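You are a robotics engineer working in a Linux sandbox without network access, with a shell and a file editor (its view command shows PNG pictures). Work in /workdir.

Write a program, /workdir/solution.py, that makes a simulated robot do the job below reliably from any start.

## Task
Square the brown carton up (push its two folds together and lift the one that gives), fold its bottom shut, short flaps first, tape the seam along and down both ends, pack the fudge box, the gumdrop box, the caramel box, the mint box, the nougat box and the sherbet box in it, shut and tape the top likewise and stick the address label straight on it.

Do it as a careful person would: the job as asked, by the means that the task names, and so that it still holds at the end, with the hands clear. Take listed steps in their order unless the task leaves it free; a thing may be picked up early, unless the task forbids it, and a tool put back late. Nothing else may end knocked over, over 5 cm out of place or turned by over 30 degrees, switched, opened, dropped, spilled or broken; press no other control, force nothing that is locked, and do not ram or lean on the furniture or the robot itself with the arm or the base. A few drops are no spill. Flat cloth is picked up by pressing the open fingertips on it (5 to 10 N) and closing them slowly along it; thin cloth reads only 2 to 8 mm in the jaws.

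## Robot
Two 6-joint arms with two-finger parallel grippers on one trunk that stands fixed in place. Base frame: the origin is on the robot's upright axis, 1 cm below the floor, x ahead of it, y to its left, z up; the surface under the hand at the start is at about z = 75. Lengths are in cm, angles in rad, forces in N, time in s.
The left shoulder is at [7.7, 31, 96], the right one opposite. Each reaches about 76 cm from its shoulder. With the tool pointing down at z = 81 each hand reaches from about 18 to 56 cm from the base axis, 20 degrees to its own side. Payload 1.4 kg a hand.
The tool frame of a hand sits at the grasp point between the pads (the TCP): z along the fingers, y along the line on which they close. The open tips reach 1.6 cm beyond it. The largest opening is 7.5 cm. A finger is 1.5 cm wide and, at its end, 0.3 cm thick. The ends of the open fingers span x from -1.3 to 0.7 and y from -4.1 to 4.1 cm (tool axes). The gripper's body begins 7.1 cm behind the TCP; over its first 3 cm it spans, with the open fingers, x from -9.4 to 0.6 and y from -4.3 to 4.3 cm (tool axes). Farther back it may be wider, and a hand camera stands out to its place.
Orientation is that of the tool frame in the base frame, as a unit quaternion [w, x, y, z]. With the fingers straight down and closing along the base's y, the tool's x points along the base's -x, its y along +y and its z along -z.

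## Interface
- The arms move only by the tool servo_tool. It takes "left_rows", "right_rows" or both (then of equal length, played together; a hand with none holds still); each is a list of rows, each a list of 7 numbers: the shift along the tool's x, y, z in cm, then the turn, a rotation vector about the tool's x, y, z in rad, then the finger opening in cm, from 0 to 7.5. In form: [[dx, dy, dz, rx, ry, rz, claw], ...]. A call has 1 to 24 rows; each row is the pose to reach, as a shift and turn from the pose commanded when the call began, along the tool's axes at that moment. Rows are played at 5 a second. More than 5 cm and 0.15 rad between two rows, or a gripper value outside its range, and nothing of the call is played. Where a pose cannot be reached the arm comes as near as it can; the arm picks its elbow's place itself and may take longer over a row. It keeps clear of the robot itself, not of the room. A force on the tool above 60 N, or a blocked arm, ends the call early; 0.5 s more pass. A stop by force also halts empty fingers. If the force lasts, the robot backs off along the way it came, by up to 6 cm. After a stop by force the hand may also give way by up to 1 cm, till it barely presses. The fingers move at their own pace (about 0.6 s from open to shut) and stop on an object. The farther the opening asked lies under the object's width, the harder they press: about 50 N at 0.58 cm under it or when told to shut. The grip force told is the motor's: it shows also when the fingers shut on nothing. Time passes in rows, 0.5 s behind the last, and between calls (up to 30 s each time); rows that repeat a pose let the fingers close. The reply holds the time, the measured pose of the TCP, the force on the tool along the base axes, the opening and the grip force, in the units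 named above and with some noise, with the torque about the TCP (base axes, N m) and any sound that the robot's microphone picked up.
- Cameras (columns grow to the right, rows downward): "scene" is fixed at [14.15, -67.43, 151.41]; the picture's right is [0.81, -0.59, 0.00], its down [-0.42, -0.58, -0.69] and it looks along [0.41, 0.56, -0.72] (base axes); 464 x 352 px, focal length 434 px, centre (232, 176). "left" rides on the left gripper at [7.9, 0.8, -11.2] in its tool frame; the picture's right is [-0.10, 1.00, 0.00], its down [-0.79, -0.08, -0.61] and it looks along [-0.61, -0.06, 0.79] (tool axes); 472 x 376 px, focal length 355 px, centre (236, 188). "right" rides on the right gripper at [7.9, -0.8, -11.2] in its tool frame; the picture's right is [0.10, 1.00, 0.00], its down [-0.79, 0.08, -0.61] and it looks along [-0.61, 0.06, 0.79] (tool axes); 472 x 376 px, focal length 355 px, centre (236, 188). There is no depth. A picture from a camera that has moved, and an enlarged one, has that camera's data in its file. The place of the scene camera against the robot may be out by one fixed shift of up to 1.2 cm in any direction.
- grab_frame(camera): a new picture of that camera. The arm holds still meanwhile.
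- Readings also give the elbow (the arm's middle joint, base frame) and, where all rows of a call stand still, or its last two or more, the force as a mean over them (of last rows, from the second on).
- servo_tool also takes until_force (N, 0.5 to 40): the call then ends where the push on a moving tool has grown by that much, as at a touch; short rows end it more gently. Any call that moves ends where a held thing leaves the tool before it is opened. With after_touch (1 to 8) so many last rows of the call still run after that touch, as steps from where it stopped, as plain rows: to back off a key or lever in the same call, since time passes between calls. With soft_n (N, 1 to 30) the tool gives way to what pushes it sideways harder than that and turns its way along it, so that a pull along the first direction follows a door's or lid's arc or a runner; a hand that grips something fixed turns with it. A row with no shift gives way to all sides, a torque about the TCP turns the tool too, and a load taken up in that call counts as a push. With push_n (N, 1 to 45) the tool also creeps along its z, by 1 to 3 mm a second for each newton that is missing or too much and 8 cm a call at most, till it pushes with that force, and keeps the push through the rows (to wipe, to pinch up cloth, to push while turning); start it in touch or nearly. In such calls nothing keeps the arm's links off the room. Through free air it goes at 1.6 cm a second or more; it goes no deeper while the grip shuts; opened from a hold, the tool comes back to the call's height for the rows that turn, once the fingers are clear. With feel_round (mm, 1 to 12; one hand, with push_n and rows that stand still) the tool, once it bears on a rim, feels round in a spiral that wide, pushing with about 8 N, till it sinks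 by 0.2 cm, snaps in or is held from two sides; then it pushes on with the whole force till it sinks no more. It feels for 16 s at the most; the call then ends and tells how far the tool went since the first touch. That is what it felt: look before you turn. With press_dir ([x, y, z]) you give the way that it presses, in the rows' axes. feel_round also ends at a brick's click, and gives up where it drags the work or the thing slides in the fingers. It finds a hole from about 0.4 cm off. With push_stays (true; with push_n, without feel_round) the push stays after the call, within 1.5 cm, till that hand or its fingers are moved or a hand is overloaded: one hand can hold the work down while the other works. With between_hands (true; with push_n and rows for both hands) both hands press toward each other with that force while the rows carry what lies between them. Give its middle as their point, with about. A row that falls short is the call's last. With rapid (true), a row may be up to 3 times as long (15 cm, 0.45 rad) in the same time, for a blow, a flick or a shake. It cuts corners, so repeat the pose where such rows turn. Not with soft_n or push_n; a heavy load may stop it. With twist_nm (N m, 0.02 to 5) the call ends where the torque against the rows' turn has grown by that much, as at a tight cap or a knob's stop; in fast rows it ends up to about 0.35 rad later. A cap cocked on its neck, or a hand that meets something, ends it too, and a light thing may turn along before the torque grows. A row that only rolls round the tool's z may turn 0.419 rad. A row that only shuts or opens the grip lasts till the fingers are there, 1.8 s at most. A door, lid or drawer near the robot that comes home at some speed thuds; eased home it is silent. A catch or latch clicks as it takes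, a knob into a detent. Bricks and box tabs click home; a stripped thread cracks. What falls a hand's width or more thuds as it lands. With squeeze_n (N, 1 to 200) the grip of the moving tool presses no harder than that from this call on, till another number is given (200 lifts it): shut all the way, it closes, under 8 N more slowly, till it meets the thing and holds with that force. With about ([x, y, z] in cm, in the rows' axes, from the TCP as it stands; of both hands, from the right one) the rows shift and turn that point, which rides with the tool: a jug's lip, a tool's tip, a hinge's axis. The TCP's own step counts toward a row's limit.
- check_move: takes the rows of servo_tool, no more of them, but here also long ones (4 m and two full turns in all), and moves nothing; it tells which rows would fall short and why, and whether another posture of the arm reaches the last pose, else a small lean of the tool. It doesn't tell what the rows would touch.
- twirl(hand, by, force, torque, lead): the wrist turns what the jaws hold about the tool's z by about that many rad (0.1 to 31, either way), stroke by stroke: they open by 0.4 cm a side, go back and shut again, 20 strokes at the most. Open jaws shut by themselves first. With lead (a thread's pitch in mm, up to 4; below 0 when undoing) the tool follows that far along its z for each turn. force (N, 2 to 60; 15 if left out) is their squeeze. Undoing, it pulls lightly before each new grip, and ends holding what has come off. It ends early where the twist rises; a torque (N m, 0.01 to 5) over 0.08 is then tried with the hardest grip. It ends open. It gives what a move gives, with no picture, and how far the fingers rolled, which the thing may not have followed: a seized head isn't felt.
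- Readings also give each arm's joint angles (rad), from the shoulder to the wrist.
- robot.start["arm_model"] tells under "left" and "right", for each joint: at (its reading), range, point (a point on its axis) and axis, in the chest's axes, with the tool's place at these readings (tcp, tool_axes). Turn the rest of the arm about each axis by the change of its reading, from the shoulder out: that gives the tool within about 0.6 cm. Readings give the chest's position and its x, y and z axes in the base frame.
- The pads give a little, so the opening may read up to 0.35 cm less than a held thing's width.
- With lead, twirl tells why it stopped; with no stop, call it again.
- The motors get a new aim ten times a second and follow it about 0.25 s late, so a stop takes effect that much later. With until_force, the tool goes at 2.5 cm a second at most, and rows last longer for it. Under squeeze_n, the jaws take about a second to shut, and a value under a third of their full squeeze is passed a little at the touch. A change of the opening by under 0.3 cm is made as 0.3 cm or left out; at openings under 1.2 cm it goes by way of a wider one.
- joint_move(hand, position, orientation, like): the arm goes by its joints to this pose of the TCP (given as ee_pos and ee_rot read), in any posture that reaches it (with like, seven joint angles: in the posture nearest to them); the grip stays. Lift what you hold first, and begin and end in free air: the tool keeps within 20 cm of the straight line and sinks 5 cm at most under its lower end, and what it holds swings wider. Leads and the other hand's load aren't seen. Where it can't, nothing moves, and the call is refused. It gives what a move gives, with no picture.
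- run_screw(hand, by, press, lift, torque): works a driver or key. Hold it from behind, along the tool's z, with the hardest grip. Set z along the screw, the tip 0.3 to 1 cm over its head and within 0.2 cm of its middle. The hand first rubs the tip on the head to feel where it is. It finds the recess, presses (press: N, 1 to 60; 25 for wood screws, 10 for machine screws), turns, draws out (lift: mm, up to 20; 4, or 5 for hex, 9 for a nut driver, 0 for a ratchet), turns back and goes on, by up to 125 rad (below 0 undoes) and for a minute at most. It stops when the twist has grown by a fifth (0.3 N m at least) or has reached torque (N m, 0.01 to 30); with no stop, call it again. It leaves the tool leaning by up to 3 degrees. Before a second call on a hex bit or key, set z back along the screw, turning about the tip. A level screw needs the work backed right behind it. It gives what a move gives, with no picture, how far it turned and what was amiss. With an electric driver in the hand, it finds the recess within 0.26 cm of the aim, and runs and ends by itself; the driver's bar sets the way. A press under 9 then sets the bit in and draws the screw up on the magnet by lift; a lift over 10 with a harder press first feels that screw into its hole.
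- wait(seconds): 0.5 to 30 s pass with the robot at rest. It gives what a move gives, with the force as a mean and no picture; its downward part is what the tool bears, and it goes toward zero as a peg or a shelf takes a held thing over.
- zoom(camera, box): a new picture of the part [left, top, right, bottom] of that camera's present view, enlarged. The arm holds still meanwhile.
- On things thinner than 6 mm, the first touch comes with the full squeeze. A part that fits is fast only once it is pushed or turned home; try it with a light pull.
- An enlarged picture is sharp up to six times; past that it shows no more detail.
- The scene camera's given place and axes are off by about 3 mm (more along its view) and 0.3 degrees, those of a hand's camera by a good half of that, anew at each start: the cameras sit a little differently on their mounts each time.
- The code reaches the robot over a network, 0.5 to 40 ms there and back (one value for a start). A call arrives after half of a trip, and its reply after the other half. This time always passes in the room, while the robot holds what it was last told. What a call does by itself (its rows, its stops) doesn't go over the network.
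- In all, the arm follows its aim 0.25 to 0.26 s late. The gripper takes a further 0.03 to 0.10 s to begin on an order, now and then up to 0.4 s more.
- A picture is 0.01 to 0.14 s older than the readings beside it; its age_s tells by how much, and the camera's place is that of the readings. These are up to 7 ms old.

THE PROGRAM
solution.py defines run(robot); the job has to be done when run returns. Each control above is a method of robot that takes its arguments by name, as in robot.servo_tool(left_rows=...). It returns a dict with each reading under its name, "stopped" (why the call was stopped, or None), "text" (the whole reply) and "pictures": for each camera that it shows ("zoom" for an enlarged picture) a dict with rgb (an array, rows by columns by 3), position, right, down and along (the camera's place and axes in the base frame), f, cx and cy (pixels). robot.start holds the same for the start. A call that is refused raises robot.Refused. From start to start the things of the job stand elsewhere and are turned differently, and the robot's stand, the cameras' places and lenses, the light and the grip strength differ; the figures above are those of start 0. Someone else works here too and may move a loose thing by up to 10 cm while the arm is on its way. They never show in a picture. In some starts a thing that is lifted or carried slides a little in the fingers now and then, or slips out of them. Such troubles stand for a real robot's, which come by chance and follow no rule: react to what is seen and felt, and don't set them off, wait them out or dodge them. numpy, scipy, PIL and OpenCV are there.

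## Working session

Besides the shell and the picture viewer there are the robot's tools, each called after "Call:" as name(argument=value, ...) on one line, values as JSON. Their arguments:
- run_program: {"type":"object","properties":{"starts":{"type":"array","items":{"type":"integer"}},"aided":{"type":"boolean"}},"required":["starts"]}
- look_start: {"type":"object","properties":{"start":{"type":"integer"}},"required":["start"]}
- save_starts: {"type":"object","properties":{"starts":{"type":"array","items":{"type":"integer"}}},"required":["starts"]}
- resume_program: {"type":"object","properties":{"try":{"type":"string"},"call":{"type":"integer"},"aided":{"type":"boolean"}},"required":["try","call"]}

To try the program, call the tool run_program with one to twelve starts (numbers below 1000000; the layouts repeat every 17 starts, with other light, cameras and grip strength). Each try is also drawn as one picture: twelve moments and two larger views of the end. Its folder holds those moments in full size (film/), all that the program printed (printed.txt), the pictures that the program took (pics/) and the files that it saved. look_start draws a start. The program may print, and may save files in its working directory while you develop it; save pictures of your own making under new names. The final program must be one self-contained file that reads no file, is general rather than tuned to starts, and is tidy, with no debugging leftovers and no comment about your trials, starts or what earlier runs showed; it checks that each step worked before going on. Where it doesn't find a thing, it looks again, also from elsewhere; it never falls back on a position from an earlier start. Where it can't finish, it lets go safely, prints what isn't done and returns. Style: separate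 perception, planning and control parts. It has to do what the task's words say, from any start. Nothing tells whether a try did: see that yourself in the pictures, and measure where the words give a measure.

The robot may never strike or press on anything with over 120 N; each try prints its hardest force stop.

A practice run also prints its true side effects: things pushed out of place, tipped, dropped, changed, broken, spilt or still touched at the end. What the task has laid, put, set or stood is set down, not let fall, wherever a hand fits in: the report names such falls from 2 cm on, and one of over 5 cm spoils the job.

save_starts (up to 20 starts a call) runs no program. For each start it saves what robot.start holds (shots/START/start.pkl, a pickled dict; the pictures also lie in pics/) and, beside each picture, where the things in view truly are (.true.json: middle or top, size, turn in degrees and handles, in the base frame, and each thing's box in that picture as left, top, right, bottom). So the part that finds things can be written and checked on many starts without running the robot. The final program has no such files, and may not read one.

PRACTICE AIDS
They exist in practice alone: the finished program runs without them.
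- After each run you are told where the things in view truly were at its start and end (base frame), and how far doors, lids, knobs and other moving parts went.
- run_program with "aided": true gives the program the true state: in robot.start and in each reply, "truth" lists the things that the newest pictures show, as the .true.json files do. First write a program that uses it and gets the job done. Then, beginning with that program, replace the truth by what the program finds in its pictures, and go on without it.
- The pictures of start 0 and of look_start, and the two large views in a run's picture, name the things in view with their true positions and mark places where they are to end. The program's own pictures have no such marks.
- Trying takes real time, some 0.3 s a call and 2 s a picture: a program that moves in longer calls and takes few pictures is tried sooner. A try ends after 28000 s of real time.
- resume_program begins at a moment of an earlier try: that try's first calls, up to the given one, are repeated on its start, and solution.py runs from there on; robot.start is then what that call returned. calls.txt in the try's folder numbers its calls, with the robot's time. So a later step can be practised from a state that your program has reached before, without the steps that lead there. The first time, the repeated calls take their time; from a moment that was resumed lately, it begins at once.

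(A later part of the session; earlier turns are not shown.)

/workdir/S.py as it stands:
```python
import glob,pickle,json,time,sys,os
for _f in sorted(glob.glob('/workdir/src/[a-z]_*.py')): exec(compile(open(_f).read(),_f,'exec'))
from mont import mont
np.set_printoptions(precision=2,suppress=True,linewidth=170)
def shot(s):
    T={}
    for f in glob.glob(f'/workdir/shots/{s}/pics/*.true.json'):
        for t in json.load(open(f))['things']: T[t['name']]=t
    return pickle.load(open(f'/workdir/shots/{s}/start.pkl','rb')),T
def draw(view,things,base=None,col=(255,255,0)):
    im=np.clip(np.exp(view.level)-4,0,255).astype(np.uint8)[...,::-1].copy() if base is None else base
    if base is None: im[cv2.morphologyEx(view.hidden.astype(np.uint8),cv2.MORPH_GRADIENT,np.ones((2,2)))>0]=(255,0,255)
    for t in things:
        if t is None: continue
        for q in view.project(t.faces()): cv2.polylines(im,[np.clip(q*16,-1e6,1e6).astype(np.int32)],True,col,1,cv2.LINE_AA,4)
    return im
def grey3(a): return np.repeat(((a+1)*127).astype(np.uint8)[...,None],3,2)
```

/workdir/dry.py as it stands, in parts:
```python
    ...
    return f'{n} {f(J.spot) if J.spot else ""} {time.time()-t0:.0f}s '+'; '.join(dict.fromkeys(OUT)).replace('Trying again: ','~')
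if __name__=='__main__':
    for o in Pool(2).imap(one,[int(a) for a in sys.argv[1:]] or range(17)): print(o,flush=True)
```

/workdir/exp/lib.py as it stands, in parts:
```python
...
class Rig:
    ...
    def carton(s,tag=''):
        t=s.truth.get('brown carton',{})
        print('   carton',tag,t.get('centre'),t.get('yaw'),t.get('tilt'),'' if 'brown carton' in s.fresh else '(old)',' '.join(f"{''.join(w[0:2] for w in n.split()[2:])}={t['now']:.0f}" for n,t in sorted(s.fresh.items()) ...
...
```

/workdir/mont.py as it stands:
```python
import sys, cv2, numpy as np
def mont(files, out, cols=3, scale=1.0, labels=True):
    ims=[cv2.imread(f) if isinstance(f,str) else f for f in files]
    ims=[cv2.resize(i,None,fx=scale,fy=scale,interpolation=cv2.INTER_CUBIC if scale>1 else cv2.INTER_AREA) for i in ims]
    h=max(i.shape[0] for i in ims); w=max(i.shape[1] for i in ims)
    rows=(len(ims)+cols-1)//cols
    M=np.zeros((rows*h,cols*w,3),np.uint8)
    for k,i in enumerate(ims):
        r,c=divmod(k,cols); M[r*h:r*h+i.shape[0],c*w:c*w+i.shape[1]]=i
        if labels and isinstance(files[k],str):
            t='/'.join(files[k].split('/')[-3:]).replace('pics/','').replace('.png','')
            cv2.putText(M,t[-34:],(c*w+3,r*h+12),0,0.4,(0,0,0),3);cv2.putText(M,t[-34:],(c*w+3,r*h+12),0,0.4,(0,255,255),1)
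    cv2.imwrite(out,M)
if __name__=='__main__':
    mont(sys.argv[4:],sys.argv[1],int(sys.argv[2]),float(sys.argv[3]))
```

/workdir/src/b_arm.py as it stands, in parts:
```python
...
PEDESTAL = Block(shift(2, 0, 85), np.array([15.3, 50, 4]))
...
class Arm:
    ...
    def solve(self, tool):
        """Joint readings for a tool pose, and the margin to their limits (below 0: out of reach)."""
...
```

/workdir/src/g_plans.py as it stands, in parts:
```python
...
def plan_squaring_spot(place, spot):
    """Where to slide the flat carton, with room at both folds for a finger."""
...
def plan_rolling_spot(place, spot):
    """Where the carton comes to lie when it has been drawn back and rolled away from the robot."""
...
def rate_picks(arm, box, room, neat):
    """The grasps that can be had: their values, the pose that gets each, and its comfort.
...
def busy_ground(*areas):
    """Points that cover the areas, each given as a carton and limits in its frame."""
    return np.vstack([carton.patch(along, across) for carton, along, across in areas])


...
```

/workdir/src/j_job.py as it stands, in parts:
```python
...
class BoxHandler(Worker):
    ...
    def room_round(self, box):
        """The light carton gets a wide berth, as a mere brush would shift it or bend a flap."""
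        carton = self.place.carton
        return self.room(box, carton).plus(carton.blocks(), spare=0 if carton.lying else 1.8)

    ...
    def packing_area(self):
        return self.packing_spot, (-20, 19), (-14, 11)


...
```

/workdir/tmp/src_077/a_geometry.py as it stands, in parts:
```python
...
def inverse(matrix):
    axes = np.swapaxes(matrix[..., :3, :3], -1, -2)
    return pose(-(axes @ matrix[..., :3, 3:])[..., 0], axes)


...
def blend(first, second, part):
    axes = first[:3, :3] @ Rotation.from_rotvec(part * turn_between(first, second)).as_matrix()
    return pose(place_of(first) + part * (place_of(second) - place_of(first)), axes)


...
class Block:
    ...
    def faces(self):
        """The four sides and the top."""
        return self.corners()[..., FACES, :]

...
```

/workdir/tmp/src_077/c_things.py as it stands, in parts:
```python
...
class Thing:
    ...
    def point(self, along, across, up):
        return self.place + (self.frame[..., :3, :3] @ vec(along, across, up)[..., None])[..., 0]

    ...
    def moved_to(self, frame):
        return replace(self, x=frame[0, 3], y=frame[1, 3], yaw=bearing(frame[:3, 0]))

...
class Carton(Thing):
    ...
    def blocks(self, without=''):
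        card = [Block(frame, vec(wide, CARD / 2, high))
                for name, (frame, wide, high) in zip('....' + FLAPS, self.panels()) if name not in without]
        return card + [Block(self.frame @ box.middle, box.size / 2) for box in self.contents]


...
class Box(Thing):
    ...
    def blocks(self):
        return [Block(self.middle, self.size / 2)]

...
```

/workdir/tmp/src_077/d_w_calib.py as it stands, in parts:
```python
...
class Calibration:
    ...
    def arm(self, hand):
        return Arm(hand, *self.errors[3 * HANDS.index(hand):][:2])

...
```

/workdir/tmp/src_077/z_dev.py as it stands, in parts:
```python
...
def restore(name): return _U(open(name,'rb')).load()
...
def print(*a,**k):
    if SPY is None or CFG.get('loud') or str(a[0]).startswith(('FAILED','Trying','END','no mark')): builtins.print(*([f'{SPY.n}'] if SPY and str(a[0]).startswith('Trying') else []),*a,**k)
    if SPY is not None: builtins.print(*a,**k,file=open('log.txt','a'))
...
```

View /workdir/tmp/m.png

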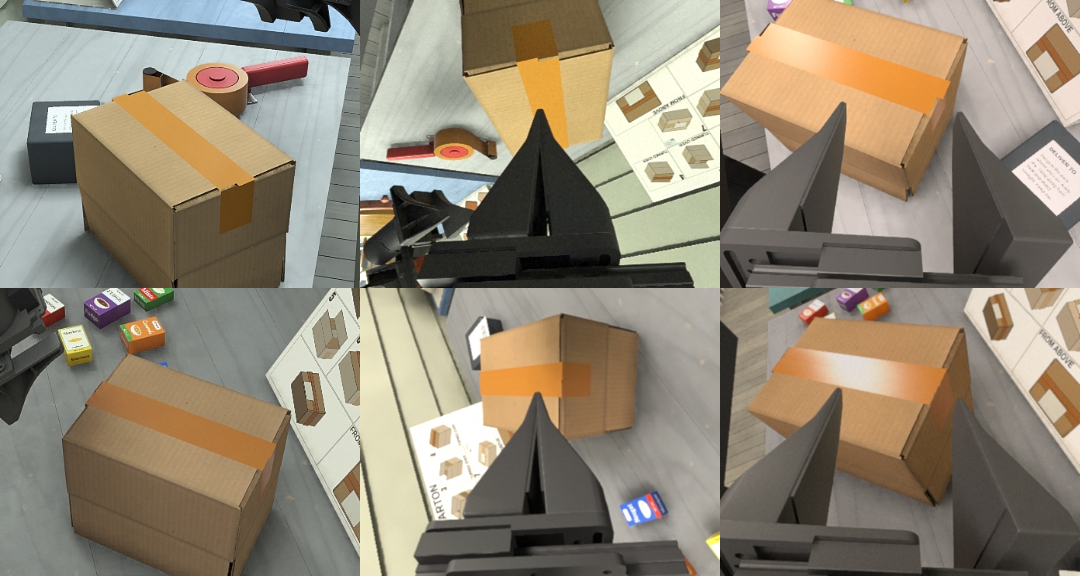

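```bash
cd /workdir && sed -n 320,326p runs/077_start15/calls.txt | cut -c1-250; grep -h -B2 -A1 "rip" runs/06[123]*/printed.txt | head -30; cat src/i_eyes.py | sed -n 1,175p
```

```text
320 617.1 s servo_tool
321 617.8 s servo_tool
322 619.7 s servo_tool
323 621.6 s servo_tool
324 623.2 s servo_tool
325 623.9 s servo_tool
326 625.8 s servo_tool
# =============================================================================================
# Control: taking pictures, and keeping track of the things
# =============================================================================================

class Eyes:
    """Points the cameras, and enters what they find in the workplace."""

    def __init__(self, hands, place):
        self.hands, self.place = hands, place
        self.calibration = Calibration()
        self.overview = None

    def shoot(self, camera, box=None):
        hands = self.hands
        if box is None:
            picture = hands.call('grab_frame', camera=camera)['pictures'][camera]
        else:
            picture = hands.call('zoom', camera=camera, box=[int(side) for side in box])['pictures']['zoom']
        return Shot(camera, picture, {hand: hands.joints(hand) for hand in HANDS},
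                    {hand: hands.opening(hand) for hand in HANDS}, dict(hands.load))

    def view(self, camera, box=None):
        return self.calibration.view(self.shoot(camera, box))

    def close_up(self, point, size):
        """The scene camera's view of about so many cm round a point."""
        whole = self.overview
        half = whole.size / 2 * min(1., whole.focal * size / norm(point - place_of(whole.frame)) / whole.size[1])
        middle = np.clip(whole.project(point), half, whole.size - half)
        return self.view('scene', [*(middle - half), *(middle + half)])

    def tour(self, hand, targets, distances, room):
        hands, shots = self.hands, []
        room = replace(room, balls=hands.balls(OTHER[hand]))
        for joints in spread_out([viewpoints(hand, hands.arm[hand], target, distances, room) for target in targets],
                                 hands.joints(hand)):
            with contextlib.suppress(Trouble):
                hands.travel(hand, joints, room)
                shots.append(self.shoot(hand))
        return shots

    def glance(self, hand, target, distances, unlike=(), steepness=35, side=None):
        """Views of the target from a handy posture: one, or none if there is no way.

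        If it can, the camera keeps away from the views `unlike`, and on the given `side` of the target.
        """
        hands, room = self.hands, room_of(self.place)
        if hands.busy(hand) or hands.load[hand] is not None:
            return []
        arm, (middles, radii) = hands.arm[hand], hands.balls(OTHER[hand])
        room = replace(room, balls=(middles, radii - 3.5 * hands.busy(OTHER[hand])))
        joints = viewpoints(hand, arm, target, distances, room, steepness)
        if not len(joints):
            return []
        cost = norm((joints - hands.joints(hand)) * [1.5, 1, 1, 1, 1, 0.7])
        sights = unit(place_of(arm.tool(joints) @ hand_camera(hand)) - target)
        if side is not None:
            cost += 8 * norm(sights - unit(side))
        for view in unlike:
            cost += 6 * ramp(norm(sights - unit(place_of(view.frame) - target)), 0.6, 0)
        middles, radii = arm.balls(joints, 0)
        scene_line = np.linspace(target, place_of(self.overview.frame), 20)
        cost += 3 * ramp((cdist(middles.reshape(-1, 3), scene_line).min(1).reshape(-1, len(radii)) - radii).min(1), 16, 0)
        for index in np.argsort(cost)[:3]:
            with contextlib.suppress(Trouble):
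                hands.travel(hand, joints[index], room)
                return [self.view(hand)]
        return []

    def survey(self):
        """Calibrate the arms and cameras on the flat carton, then find everything else."""
        hands, place, calibration = self.hands, self.place, self.calibration
        for hand in HANDS:
            hands.travel(hand, REST[hand], Room(84))
        hands.grip(left=0, right=0)
        carton = self.find_carton_roughly()
        room = Room(carton.table + 7, (Block(shift(carton.x + 54, 0, 100), vec(30, 100, 60)),))
        width, height = self.overview.size
        shots = [self.shoot('scene', [left * width, top * height, (left + 0.6) * width, (top + 0.6) * height])
                 for left, top in zip(*grid([0, 0.4], [0, 0.4]))]
        sides = []
        for hand in HANDS:
            side = SIDE[hand]
            corners = [(17, 10), (17, -10), (-17, 10), (-17, -10), (17, 10), (17, -10), (-10, 0), (10, 0), (0, 0)]
            shots += self.tour(hand, [carton.point(side * along, across, 0) for along, across in corners], (25, 45), room)
            beside = [(-7, 34), (12, 34), (20, 18)]
            sides += self.tour(hand, [carton.place + [ahead, -side * out, 0] for ahead, out in beside], (33, 48), room)
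            hands.travel(hand, REST[hand], room)
        place.carton, miss = calibration.fit(shots, carton)
        if miss > 0.25:
            raise Trouble('the cameras do not agree on where the carton lies')
        hands.arm = {hand: calibration.arm(hand) for hand in HANDS}
        views = [calibration.view(shot) for shot in shots + sides]
        for ahead, out in ((0, 30), (20, 25), (-10, 40), (10, 50)):
            missing = self.find_things(views)
            for hand in {'left' if name in BOXES else 'right' for name in missing}:
                targets = [carton.place + [ahead + step, -SIDE[hand] * out, 0] for step in (-8, 8)]
                views += [calibration.view(shot) for shot in self.tour(hand, targets, (30, 55), room)]
            if not missing:
                return self.find_furniture(views)
        raise Trouble('not found: ' + ', '.join(missing))

    def find_carton_roughly(self):
        self.overview = self.view('scene')
        carton = find_flat_carton(self.overview, 75)
        for hand, side in itertools.product(HANDS, (-10, 10, -25)):
            if not carton:
                for shot in self.tour(hand, [vec(42, side, 75)], (48, 62), Room(88)):
                    carton = find_flat_carton(self.calibration.view(shot), 75)
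                self.hands.travel(hand, REST[hand], Room(88))
        if not carton:
            raise Trouble('not found: the carton')
        return carton

    def find_things(self, views):
        """Look for what is not found yet; gives the names of what is still missing."""
        place, (x, y, table) = self.place, self.place.carton.place
        place.gun = place.gun or find_gun(Gun(x - 13, y - 40, table, 0), 21, views)
        place.label = place.label or find_label(Label(x + 20, y - 28, table, 0), 18, views)
        for name in sorted(set(BOXES) - set(place.boxes), key=PLAINEST_FIRST.index):
            box = find_box(name, Box(x + 5, y + 25, table, 0), 36, views, place.things())
            if box:
                place.boxes[name] = box
        found = {'tape gun': place.gun, 'label': place.label, **dict.fromkeys(BOXES), **place.boxes}
        return [name for name, thing in found.items() if not thing]

    def find_furniture(self, views):
        place, middle = self.place, self.place.carton.place
        place.edges = [find_edge(middle + 10 * X, 90, np.arange(30, 80, 0.7), 50, views),
                       find_edge(middle + 10 * X, -90, np.arange(40, 80, 0.7), 50, views),
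                       find_edge(middle, 180, np.arange(13, 30, 0.7), 90, views)]
        front = find_edge(middle + 6 * Y, 180, -np.arange(16, 45, 0.7), 40, views)
        place.board = Board(front.x, front.y, front.table, front.yaw + 180)

    def look_at_carton(self, hands=HANDS, or_else=(), **spread):
        """Fit the carton anew; `spread` tells by how much its place and angles may differ from the belief.

        If the belief does not fit, the states `or_else` are tried as well.
        """
        belief, views = self.place.carton, []
        middle = belief.faces().reshape(-1, 3).mean(0)
        for wider in (1, 2, 4):
            for hand in hands:
                views += self.glance(hand, middle, np.add((34, 50), 2 * wider), views)
            sightings = [sight_carton(view) for view in views[-4:] + [self.close_up(middle, 44 + 6 * wider)]]
            for expected in (belief, *or_else):
                carton = fit_carton(expected, carton_spread(expected, spread, wider), sightings)
                if carton:
                    self.place.carton = carton
                    return carton
        raise Trouble('the carton is not as it should be')

    def look_for(self, thing, find, hands, height):
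        """Find a thing again from two sides, and farther afield if it is not where it was."""
        middle, views = thing.faces().reshape(-1, 3).mean(0), []
        for reach, distances in ((4, (18, 30)), (13, (28, 45)), (26, (38, 58))):
            for hand in hands:
                views += self.glance(hand, middle, np.add(distances, height), views, steepness=30)
            found = find(reach, [view.beside(self.place.carton) for view in views + [self.close_up(middle, 20 + height + 2 * reach)]])
            if found:
                return found
        raise Trouble(f'the {type(thing).__name__.lower()} is not to be seen')

    def look_at_box(self, name):
        place, box = self.place, self.place.boxes[name]
        place.boxes[name] = self.look_for(box, lambda reach, views: find_box(name, box, reach, views, place.things(box)),
                                          HANDS if box.y < 5 else ('left', 'left'), 0)
        return place.boxes[name]

    def look_at_gun(self):
        gun = self.place.gun
        self.place.gun = self.look_for(gun, lambda reach, views: find_gun(gun, reach, views), ('right', 'right'), 10)
        return self.place.gun

    def look_at_label(self):
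```

```bash
cd /workdir && ./lg 077:10 80 330 | grep -v "let_go\|draw_back\|take_gun\|lay_gun\|move_box:9\|take_box:5" | cut -c1-150; echo; ./lg 077:14 80 235 | grep -B5 "Trying" | cut -c1-150
```

```text
84 gumdrop (36.2,21.4,2) [8.3 5.4 3. ] (array([-0.3, -0.1, 0.1]), 1, [5.2, 8.2, 2.9])
90 . take_box:9 | l tip -33.5 -25.9 0.8 lag -0.0 -0.2 -0.1 F -0 -1 2 g7.5
92 gripped 5.18 10.0
93 . take_box:11 | l tip -33.5 -26.6 4.9 lag -0.0 0.8 0.9 F -0 -0 -3 g5.2
95 . move_box:6 | l tip -55.0 -19.1 1.0 lag -0.1 0.1 -0.2 F 1 0 0 g5.2
102 fudge (37.1,7.8,-83) [8.3 5.4 3.5] (array([-0.2, -0.2, 0.1]), 0, [5.5, 8.4, 3.6])
107 . take_box:9 | l tip -20.5 -19.4 1.0 lag -0.1 -0.2 -0.5 F -1 0 2 g7.5
109 gripped 5.32 12.1
110 . take_box:11 | l tip -20.4 -20.1 5.0 lag -0.1 0.8 1.0 F -1 0 -2 g5.3
112 . move_box:6 | l tip -49.9 -29.7 1.0 lag -0.2 -0.0 0.0 F 1 -0 1 g5.3
119 mint (58.8,8.1,17) [7.2 4.7 2.3] (array([-0.1, 0.3, 0. ]), 0, [4.7, 7.3, 2.3])
123 . take_box:9 | l tip -31.1 0.6 1.0 lag -0.1 -0.3 -0.8 F -1 0 1 g7.5
125 gripped 4.65 8.2
126 . take_box:11 | l tip -31.3 -0.2 4.3 lag 0.0 0.5 1.6 F -0 0 -2 g4.7
128 . move_box:6 | l tip -41.6 -22.4 1.0 lag -0.1 0.0 -0.1 F 0 -0 2 g4.7
135 caramel (63.4,17.4,75) [7.8 5.2 3.4] (array([-0.1, 0.4, 0.1]), 0, [5.2, 7.9, 3.4])
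139 . take_box:9 | l tip -41.9 0.1 1.5 lag -0.0 -0.3 -1.1 F 0 0 2 g7.5
141 gripped 6.3 8.0
142 . take_box:11 | l tip -42.0 -0.6 4.6 lag 0.0 0.6 2.0 F -0 -1 -2 g6.3
143 . take_box:13 | l tip -41.9 0.1 2.3 lag 0.0 -0.0 -0.8 F 0 -0 0 g6.3
Trying again: the caramel box is not well in the hand
154 caramel (63.0,17.6,76) [7.8 5.2 3.4] (array([-0.2, 0.3, 0.1]), 1, [5.2, 7.9, 3.4])
159 . take_box:9 | l tip -41.9 -0.2 1.7 lag 0.1 -0.4 -1.2 F -0 -0 1 g7.5
161 gripped 6.22 9.6
162 . take_box:11 | l tip -41.9 -1.1 4.7 lag -0.0 0.6 1.9 F -0 3 -1 g6.2
163 . take_box:13 | l tip -41.9 -0.4 2.1 lag 0.1 -0.1 -0.6 F 1 1 1 g6.2
Trying again: the caramel box is not well in the hand
173 caramel (62.9,17.6,75) [7.8 5.2 3.4] (array([-0. , 0.2, 0.1]), 1, [5.2, 7.9, 3.4])
178 . take_box:9 | l tip -41.8 -0.4 1.6 lag 0.1 -0.4 -0.9 F -0 1 1 g7.5
180 gripped 6.3 11.1
181 . take_box:11 | l tip -41.8 -1.0 4.7 lag -0.0 0.5 1.9 F -1 0 -2 g6.3
182 . take_box:13 | l tip -41.7 -0.5 2.3 lag -0.1 0.0 -0.8 F -0 -1 1 g6.3
Trying again: the caramel box is not well in the hand
192 caramel (62.4,17.8,75) [7.9 5.2 3.4] (array([-0.1, 0.2, 0.1]), 1, [5.2, 7.9, 3.4])
197 . take_box:9 | l tip -41.6 -1.0 1.5 lag 0.0 -0.3 -1.0 F -0 -1 1 g7.5
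199 gripped 5.8 9.6
200 . take_box:11 | l tip -41.9 -1.6 4.8 lag 0.0 0.5 1.8 F -0 7 -1 g5.8
202 . move_box:6 | l tip -52.3 -7.4 1.6 lag -0.0 -0.2 -0.8 F -0 1 1 g5.8
209 nougat (71.0,-17.3,-13) [8.3 4.6 2.9] (array([0.3, 0.3, 0. ]), -1, [4.6, 8.4, 2.9])
215 . take_box:9 | r tip -13.1 22.0 1.9 lag 0.1 -0.4 -1.4 F -0 2 1 g7.5
217 gripped 4.48 9.1
218 . take_box:11 | r tip -12.0 21.0 3.7 lag -0.9 0.5 2.2 F 3 -3 -2 g4.5
220 . move_box:6 | r tip -15.0 -4.9 2.7 lag 0.0 -0.1 -0.9 F 0 0 2 g4.5
230 nougat (47.5,-3.9,-38) [8.2 4.5 2.9] (array([-0.1, 0.1, -0.1]), 1, [4.6, 8.4, 2.9])
235 . take_box:9 | r tip -15.0 -4.7 1.9 lag 0.7 0.3 -0.9 F 1 -1 1 g7.5
237 gripped 4.54 7.9
238 . take_box:11 | r tip -14.5 -4.9 5.4 lag -0.3 0.3 1.4 F 1 -0 -1 g4.5
240 . move_box:6 | r tip -15.0 -4.3 2.4 lag 0.3 0.2 -0.7 F 0 -0 2 g4.5
245 nougat (47.9,-3.8,-40) [8.1 4.5 2.8] (array([-0.1, 0.2, -0.1]), 0, [4.6, 8.4, 2.9])
249 . take_box:9 | r tip -15.1 -4.0 2.0 lag 0.7 0.2 -0.9 F -1 -1 2 g7.5
251 gripped 4.54 8.9
252 . take_box:11 | r tip -14.5 -4.5 5.6 lag -0.5 0.3 1.2 F -3 2 -3 g4.5
254 . move_box:6 | r tip -15.0 -4.2 2.5 lag 0.2 0.1 -0.7 F 2 -0 1 g4.5
259 nougat (47.8,-3.9,-39) [8.1 4.5 2.8] (array([-0. , 0.1, -0.1]), 1, [4.6, 8.4, 2.9])
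263 . take_box:9 | r tip -15.1 -4.4 1.8 lag 0.5 0.1 -0.8 F 1 0 2 g7.5
265 gripped 4.54 9.0
266 . take_box:11 | r tip -14.6 -4.5 5.6 lag -0.4 0.3 1.2 F -2 1 -2 g4.5
268 . move_box:6 | r tip -15.0 -4.4 2.3 lag 0.2 0.3 -0.5 F 3 -1 0 g4.5
273 nougat (47.8,-3.9,-39) [8.1 4.5 2.8] (array([-0.1, 0.1, -0.1]), 1, [4.6, 8.4, 2.9])
277 . take_box:9 | r tip -15.2 -4.2 1.8 lag 0.5 0.1 -0.8 F 3 -0 2 g7.5
279 gripped 4.54 8.3
280 . take_box:11 | r tip -14.4 -4.6 5.3 lag -0.6 0.3 1.5 F -1 0 -3 g4.5
282 . move_box:6 | r tip -15.0 -4.3 2.3 lag 0.2 0.2 -0.6 F -0 0 0 g4.5
287 nougat (47.8,-3.8,-39) [8.1 4.5 2.8] (array([-0. , 0.2, -0.1]), 1, [4.6, 8.4, 2.9])
291 . take_box:9 | r tip -15.3 -4.3 1.9 lag 0.6 0.1 -0.8 F -0 -0 1 g7.5
293 gripped 4.54 8.4
294 . take_box:11 | r tip -14.4 -4.7 5.3 lag -0.6 0.4 1.5 F -0 0 -1 g4.5
296 . move_box:6 | r tip -15.1 -4.4 2.2 lag 0.3 0.3 -0.5 F 1 0 0 g4.5
FAILED make room for the carton 298 Trouble('it did not work in several tries') until:1987 < gather_boxes:2129 < run:2839
299 end T(45.9,-20.0,-115) t90 c2 

183 . take_box:5 | l tip -32.3 18.1 5.9 lag -0.0 -0.1 -0.8 F -1 -2 0 g7.5
185 . take_box:9 | l tip -32.6 19.3 4.8 lag 0.2 -1.5 -3.9 F 1 1 6 g7.5
187 gripped 0.0 41.2
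188 . take_box:11 | l tip -32.5 18.1 6.8 lag 0.1 -0.1 -0.2 F -2 -4 0 g0.0
189 . take_box:13 | l tip -32.1 19.0 4.1 lag -0.2 -1.1 -2.5 F -0 -0 2 g0.0
Trying again: the sherbet box is not well in the hand
--
202 . take_box:5 | l tip -33.0 19.0 5.2 lag 0.1 0.0 -0.1 F 3 4 -0 g7.5
204 . take_box:9 | l tip -32.9 20.4 5.0 lag 0.0 -1.4 -3.4 F 1 1 4 g7.5
206 gripped 0.0 27.7
207 . take_box:11 | l tip -33.3 18.7 5.2 lag 0.4 0.4 1.4 F 0 4 -2 g0.0
208 . take_box:13 | l tip -33.0 19.5 3.2 lag 0.1 -0.5 -1.5 F 0 0 0 g0.0
Trying again: the sherbet box is not well in the hand
```

```bash
cd /workdir && export PYTHONPATH=$PYTHONPATH:. OMP_NUM_THREADS=1 OPENBLAS_NUM_THREADS=1; cat > tmp/plot.py <<'E'
from S import *
def plot(J,extra=(),pts=None,title=''):
    k=3.0; im=np.full((int(80*k),int(150*k),3),255,np.uint8); P=J.place
    px=lambda p:np.c_[(72-p[...,1])*k,(85-p[...,0])*k].astype(np.int32)
    def poly(p,c,t=1): cv2.polylines(im,[cv2.convexHull(px(p.reshape(-1,3)))],True,c,t)
    if pts is not None:
        for p in px(pts): cv2.circle(im,tuple(map(int,p)),1,(200,200,255),-1)
    poly(PEDESTAL.faces(),(0,0,0))
    for e in P.edges: cv2.polylines(im,[px(e.point(0,np.array([-150,150]),0))],False,(0,0,255))
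    poly(P.board.point(np.array([0,0,9,9]),np.array([-26,26,26,-26]),0),(255,0,255))
    for t in (P.gun,P.label):
        if t:
            for b in t.blocks(): poly(b.faces(),(100,100,100))
    poly(P.carton.faces(),(0,120,200))
    for c in (J.spot,J.packing_spot,*extra): poly(c.faces(),(0,200,0))
    for n,b in P.boxes.items(): poly(b.faces(),(255,0,0)); cv2.putText(im,n[0],tuple(map(int,px(b.place[None])[0]+[-4,4])),0,.4,(0,0,0))
    cv2.putText(im,title,(3,14),0,.5,(0,0,0)); return im
def busy_of(J):
    place=J.place; goal=plan_squaring_spot(place,J.spot)
    ways = [place.carton.moved_to(blend(place.carton.frame, goal.frame, part)) for part in (0, 0.3, 0.6, 1)]
    return goal,busy_ground(*((way, (-21, 21), (-14.5, 14.5)) for way in ways[1:]), *((way, (-25, -21), (-5, 3)) for way in ways),
                           (goal, (-25, 5), (-16, 16)), (J.spot, (-21, 19), (-14, 14)),
                           (plan_rolling_spot(place, J.spot), (-14, 14), (-26, 11)), J.packing_area())
if __name__=='__main__':
    ims=[]
    for f in sys.argv[1:]:
        J=restore(f); J=J[0] if isinstance(J,tuple) else J; g,b=busy_of(J); ims.append(plot(J,[g,plan_rolling_spot(J.place,J.spot)],b,f[5:]))
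    ims+=[ims[0]*0]*(-len(ims)%3)
    cv2.imwrite('tmp/m.png',np.vstack([np.hstack(ims[i:i+3]) for i in range(0,len(ims),3)]))
E
python tmp/plot.py runs/077_start{10,12,0}/mark0.pkl runs/077_start{10,12,0}/fail.pkl runs/077_start{14,9,6}/mark0.pkl; ./show find_edge
```

```text
# e_find.py
def find_edge(start, yaw, distances, length, views):
    """A straight line on the table where it gets darker, going outward from `start` in the direction `yaw`."""
    distance, turn = grid(distances, range(-16, 17, 2))
    guesses = Thing(start[0] + distance * cos(yaw), start[1] + distance * sin(yaw), start[2], yaw + turn)
    along = np.linspace(-length / 2, length / 2, 24)
    return best_contrast(guesses, views, [4 * view.level[..., 1] for view in views],
                         vec(-0.8, along, 0), vec(0.8, along, 0))[0]
```

View /workdir/tmp/m.png

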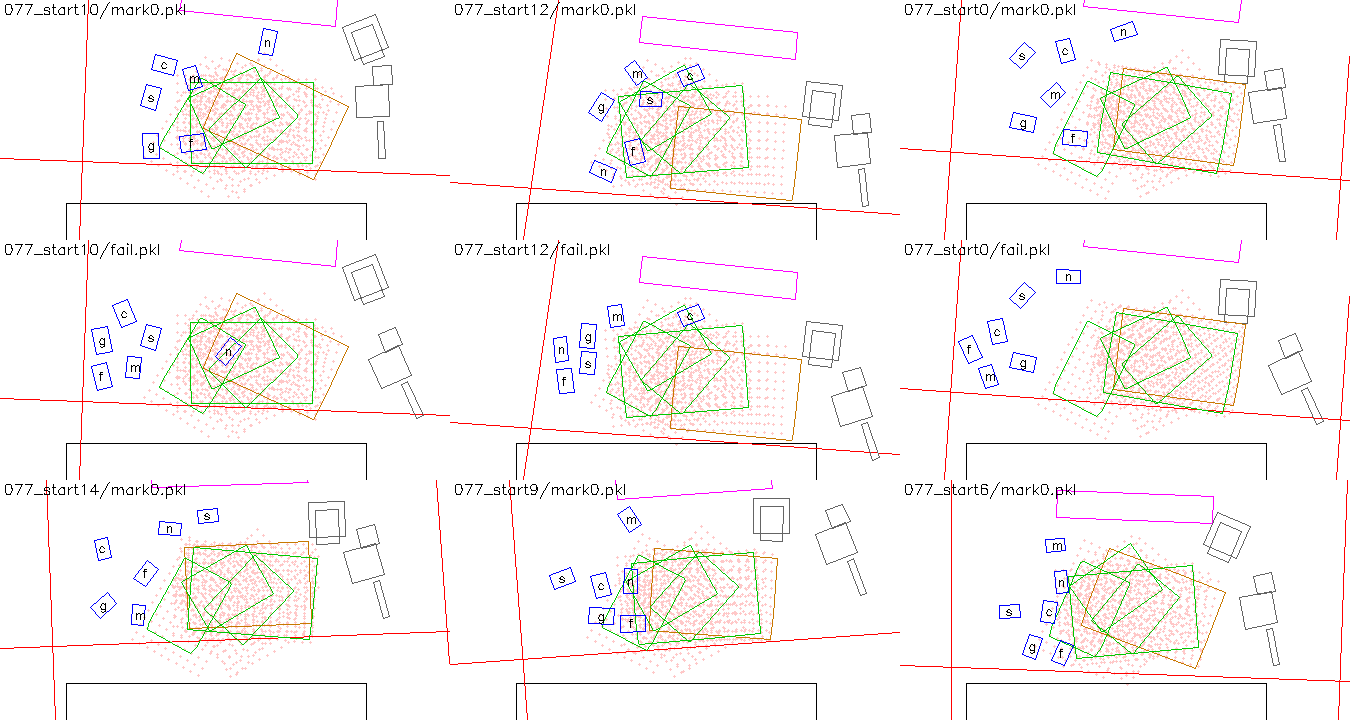

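```bash
cd /workdir && ls -d tmp/src*; grep -l "drag" tmp/src*/*.py runs/074_start0/*.py 2>/dev/null; for f in $(grep -l "def plan_drag\|def drag_box" tmp/src*/*.py runs/074_start0/*.py 2>/dev/null| tail -2); do awk '/def plan_drag|def drag_box/{p=1;print;next} p&&/^ *def |^class /{p=0} p' $f; done;  ./lg 077:14 100 235 | grep "nudge\|nougat\|sherbet\|gripped" | cut -c1-130; ./lg 077:0 100 235 | grep "nudge\|nougat" | cut -c1-130; ./lg 077:12 235 300 | cut -c1-130 | grep -v "let_go\|draw_back"
```

```text
tmp/src_073
tmp/src_075
tmp/src_077
tmp/src_073/g_plans.py
tmp/src_073/j_job.py
tmp/src_075/g_plans.py
tmp/src_075/j_job.py
runs/074_start0/solution.py
    def drag_box(self, name, hand):
        hands, box = self.hands, self.place.boxes[name]
        goal, (hover, first, last, clear) = plan_drag(hands.arm[hand], box, self.place)
        hands.travel(OTHER[hand], REST[OTHER[hand]], self.room())
        hands.grip(**{hand: 0})
        hands.travel(hand, hover, self.room())
        pull = 3 * unit(goal.place - box.place)
        hands.move(**{hand: [first, hands.pressing(hand, first, -6 * UP), hands.pressing(hand, last, pull - 6 * UP)]}, step=0.8)
        self.place.boxes[name] = goal
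        hands.move(**{hand: [last, clear]}, step=1.2)

def plan_drag(arm, box, place):
    """Where to draw a box that is too far away, and the poses of the fingertip on its top."""
    heading, far = grid(np.arange(-60, 61, 10), [5, 7, 9])
    toward = bearing([6 - box.x, 30 - box.y]) + heading
    goals = replace(box, x=box.x + far * cos(toward), y=box.y + far * sin(toward))
    space = distance_to(place.things(box), goals.patch((-4, 4), (-3, 3))).min(1)
    goal = box.moved_to(goals.frame[np.argmax(far * cos(heading) + 4 * np.minimum(space, 3))])
    frames = [pose(stop.point(0, 0, box.size[2] + up)) for stop, up in ((box, 4), (box, 0), (goal, 0), (goal, 4))]
    return goal, plan_touch(arm, frames, room_of(place, box), -6 * UP)


    def drag_box(self, name, hand):
        hands, box = self.hands, self.place.boxes[name]
        goal, (hover, first, last, clear) = plan_drag(hands.arm[hand], box, self.place)
        hands.travel(OTHER[hand], REST[OTHER[hand]], self.room())
        hands.grip(**{hand: 0})
        hands.travel(hand, hover, self.room())
        pull = 3 * unit(goal.place - box.place)
        hands.move(**{hand: [first, hands.pressing(hand, first, -6 * UP), hands.pressing(hand, last, pull - 6 * UP)]}, step=0.8)
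        self.place.boxes[name] = goal
        hands.move(**{hand: [last, clear]}, step=1.2)

110 gripped 4.81 7.0
120 nougat (68.8,15.3,-95) [7.4 4.1 2.6] (array([ 0.1, 0.1, -0.1]), -2, [4.1, 7.5, 2.6])
124 . nudge_box:7 | l tip -26.0 16.9 4.4 lag -0.0 0.4 1.5 F 0 -2 -2 g0.0
129 nougat (59.8,17.9,-93) [7.4 4.1 2.6] (array([ 0.1, 0.2, -0.1]), 0, [4.1, 7.5, 2.6])
136 gripped 4.03 10.8
147 sherbet (73.1,2.4,-85) [6.8 4.5 2.8] (array([ 0.1, -0.1, -0.1]), -1, [4.5, 6.8, 2.8])
153 . nudge_box:7 | r tip -13.4 23.1 4.7 lag 0.0 0.2 1.3 F -1 2 -2 g0.0
160 sherbet (73.8,7.7,-103) [6.8 4.5 2.8] (array([ 0.2, 0.4, -0.1]), -1, [4.5, 6.8, 2.8])
167 . nudge_box:7 | l tip -18.7 24.6 5.1 lag 0.1 -0.0 0.9 F 2 5 -3 g0.0
172 sherbet (71.4,15.3,-100) [6.8 4.5 2.8] (array([ 0.1, 0.2, -0.1]), 0, [4.5, 6.8, 2.8])
175 . nudge_box:7 | l tip -26.8 21.5 5.1 lag 0.0 0.0 0.9 F 1 2 -1 g0.0
180 sherbet (65.9,21.5,-99) [6.8 4.5 2.8] (array([ 0.1, 0.3, -0.1]), 0, [4.5, 6.8, 2.8])
187 gripped 0.0 41.2
Trying again: the sherbet box is not well in the hand
198 sherbet (66.9,22.1,-99) [6.9 4.6 2.8] (array([-0.1, 0.3, -0.1]), 0, [4.5, 6.8, 2.8])
206 gripped 0.0 27.7
Trying again: the sherbet box is not well in the hand
217 sherbet (64.8,22.4,-100) [6.8 4.5 2.8] (array([-0. , 0.3, -0.1]), 0, [4.5, 6.8, 2.8])
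225 gripped 4.44 10.0
139 nougat (74.3,-2.6,-74) [8. 4.4 2.8] (array([ 0.3, -0.2, -0. ]), -2, [4.5, 8.1, 2.8])
145 . nudge_box:7 | r tip -22.6 25.0 5.0 lag -0.0 0.0 1.0 F -1 1 -2 g0.0
148 nougat (74.2,3.2,-95) [7.9 4.4 2.8] (array([ 0.3, -0.1, -0. ]), -3, [4.5, 8.1, 2.8])
152 . nudge_box:7 | r tip -28.5 24.2 4.9 lag 0.1 0.2 1.1 F -3 5 -2 g0.0
159 nougat (74.4,8.5,-91) [8. 4.5 2.8] (array([ 0.5, -0.5, 0. ]), 0, [4.5, 8.1, 2.8])
169 nougat (74.4,8.9,-91) [8. 4.5 2.8] (array([ 0.5, -0.1, 0. ]), 0, [4.5, 8.1, 2.8])
175 . nudge_box:7 | l tip -34.2 23.7 5.2 lag -0.1 0.1 0.8 F 0 5 -2 g0.0
180 nougat (72.1,15.6,-93) [7.8 2.7 4.3] (array([-0.1, -0.2, 0.8]), -2, [4.5, 8.1, 2.8])
189 nougat (72.7,15.9,-92) [8. 4.5 2.8] (array([0.5, 0.1, 0. ]), -1, [4.5, 8.1, 2.8])
FAILED make room for the carton 193 NoWay('there is no way to push the box nearer') plan_nudge:1481 < nudge_box:2096 < fetch_box:2
236 . move_box:9 | l tip -42.9 22.8 4.8 lag -0.0 0.5 1.0 F 0 2 -2 g7.5
241 mint (60.1,16.9,9) [7. 4.5 2.2] (array([-0. , 0.3, -0. ]), 1, [4.5, 7.0, 2.2])
243 . take_box:5 | l tip -42.6 23.2 5.3 lag -0.1 -0.3 -0.9 F 0 0 2 g7.5
245 . take_box:9 | l tip -42.7 22.9 0.9 lag -0.3 -0.2 -1.0 F 0 1 2 g7.5
247 gripped 4.29 13.3
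248 . take_box:11 | l tip -42.9 21.9 4.0 lag 0.1 1.1 1.9 F 0 1 -3 g4.3
250 . move_box:6 | l tip -42.7 23.9 2.4 lag -0.3 -0.6 -1.5 F 1 -4 2 g4.3
252 . move_box:9 | l tip -42.9 22.8 4.5 lag -0.0 0.5 1.3 F -0 -1 -2 g7.5
257 mint (61.0,16.6,9) [7. 4.5 2.2] (array([ 0. , 0.3, -0. ]), 0, [4.5, 7.0, 2.2])
259 . take_box:5 | l tip -42.3 24.2 5.6 lag -0.3 -0.4 -1.2 F 1 -0 1 g7.5
261 . take_box:9 | l tip -42.5 23.9 0.9 lag -0.3 -0.3 -1.2 F 0 -3 5 g7.5
263 gripped 4.33 8.4
264 . take_box:11 | l tip -42.8 22.7 3.7 lag 0.2 1.1 2.2 F -1 -0 -3 g4.3
[265] stopped in row 1 (left hand): the held thing left the tool; the commanded pose is now the measured one
Trying again: a move was cut short (stopped in row 1 (left hand): the held thing left the tool; the commanded pose is now the meas
[267] stopped in row 1 (left hand): the held thing left the tool; the commanded pose is now the measured one
FAILED make room for the carton 269 Trouble('a move was cut short (stopped in row 1 (left hand): the held thing left the tool; the
270 end T(33.7,-23.3,-96) t89 c2 
```

```bash
cd /workdir && export PYTHONPATH=$PYTHONPATH:. OMP_NUM_THREADS=1 OPENBLAS_NUM_THREADS=1; cat > tmp/p2.py <<'E'
from S import *
for r,n in (('14',180),('14',217),('14',129),('10',135),('11',173)):
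    J=restore(f'runs/077_start{r}/mark0.pkl')[0]; L=restore(f'runs/077_start{r}/look{n:04d}.pkl'); J.place=L['before']; b=J.place.boxes[L['a'][0]]=L['r']; arm=J.hands.arm['left']
    g,p,c=rate_picks(arm,b,J.room_round(b),False); i=c.argmax(); t=inverse(b.frame)@p[i]
    print(r,n,g[:,i],c[i].round(2),'y',t[:3,1],arm.solve(p[i]))
E
python tmp/p2.py; cat tmp/t2.py; ./lg 077:9 55 85 | cut -c1-150
```

```text
14 180 [  0. -54. 180.] -0.27 y [-0.4  -0.9  -0.17] (array([-0.33,  1.35,  0.68,  0.72, -0.88, -1.1 ]), np.float64(0.12309631537691317))
14 217 [ -0.64 -48.   180.  ] -0.16 y [-0.4  -0.9  -0.17] (array([-0.28,  1.23,  0.86,  0.66, -0.75, -1.07]), np.float64(0.2443997746483461))
14 129 [  0.  42. 180.] 0.14 y [ 0.28 -0.96  0.  ] (array([ 0.01,  1.28,  0.95,  0.81,  0.69, -1.76]), np.float64(0.3011166345776246))
10 135 [  0. -48.   0.] 0.02 y [ 0.27  0.95 -0.17] (array([-0.37,  1.14,  0.98,  0.6 , -0.77, -1.44]), np.float64(0.3318650457454254))
11 173 [ -0.69 -48.     0.  ] 0.05 y [ 0.14  0.98 -0.17] (array([-0.91,  1.23,  0.9 ,  0.19, -0.39, -0.66]), np.float64(0.28972819208997935))
from dry import *
_mb=BoxHandler.move_box; _nb=BoxHandler.nudge_box
def mb(s,n,h,*a):
    b=s.place.boxes[n]; _mb(s,n,h,*a); OUT.append(f'{n[0]}{h[0]} {f(b)}>{f(s.place.boxes[n])}')
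def nb(s,n,h,*a):
    b=s.place.boxes[n]; _nb(s,n,h,*a); OUT.append(f'NUDGE {n[0]}{h[0]} {f(b)}>{f(s.place.boxes[n])}')
BoxHandler.move_box=mb; BoxHandler.nudge_box=nb
_st=Job.steps; Job.steps=lambda s:_st(s)[:int(os.environ.get('N',16))]
if __name__=='__main__':
    for o in Pool(2).imap(one,[int(a) for a in sys.argv[1:]] or range(17)): print(o,flush=True)
73 . let_go:6 | l tip -62.8 -57.8 29.8 lag -0.0 0.0 0.0 F 0 0 -1 g0.0
74 . draw_back:4 | l tip -60.9 -56.5 35.3 lag -0.0 0.0 0.1 F 1 -0 -2 g0.0
75 . let_go:6 | r tip 34.1 -0.9 17.6 lag 0.0 -0.0 0.0 F -0 0 0 g7.5
76 . draw_back:4 | r tip 32.9 -3.0 22.4 lag -0.1 0.2 0.8 F 0 -2 -3 g7.5
Trying again: a goal is out of the right arm's reach
82 . let_go:6 | l tip -61.0 -56.5 35.3 lag 0.0 0.0 0.0 F 1 1 -1 g0.0
83 . draw_back:4 | l tip -59.6 -55.4 40.0 lag 0.1 -0.0 0.2 F 0 1 -2 g0.0
84 . let_go:6 | r tip 31.1 9.7 17.2 lag -0.1 0.0 -0.0 F 1 1 0 g7.5
85 . draw_back:4 | r tip 29.8 7.7 21.7 lag -0.1 0.2 1.1 F 0 1 -2 g7.5
Trying again: a goal is out of the right arm's reach
```

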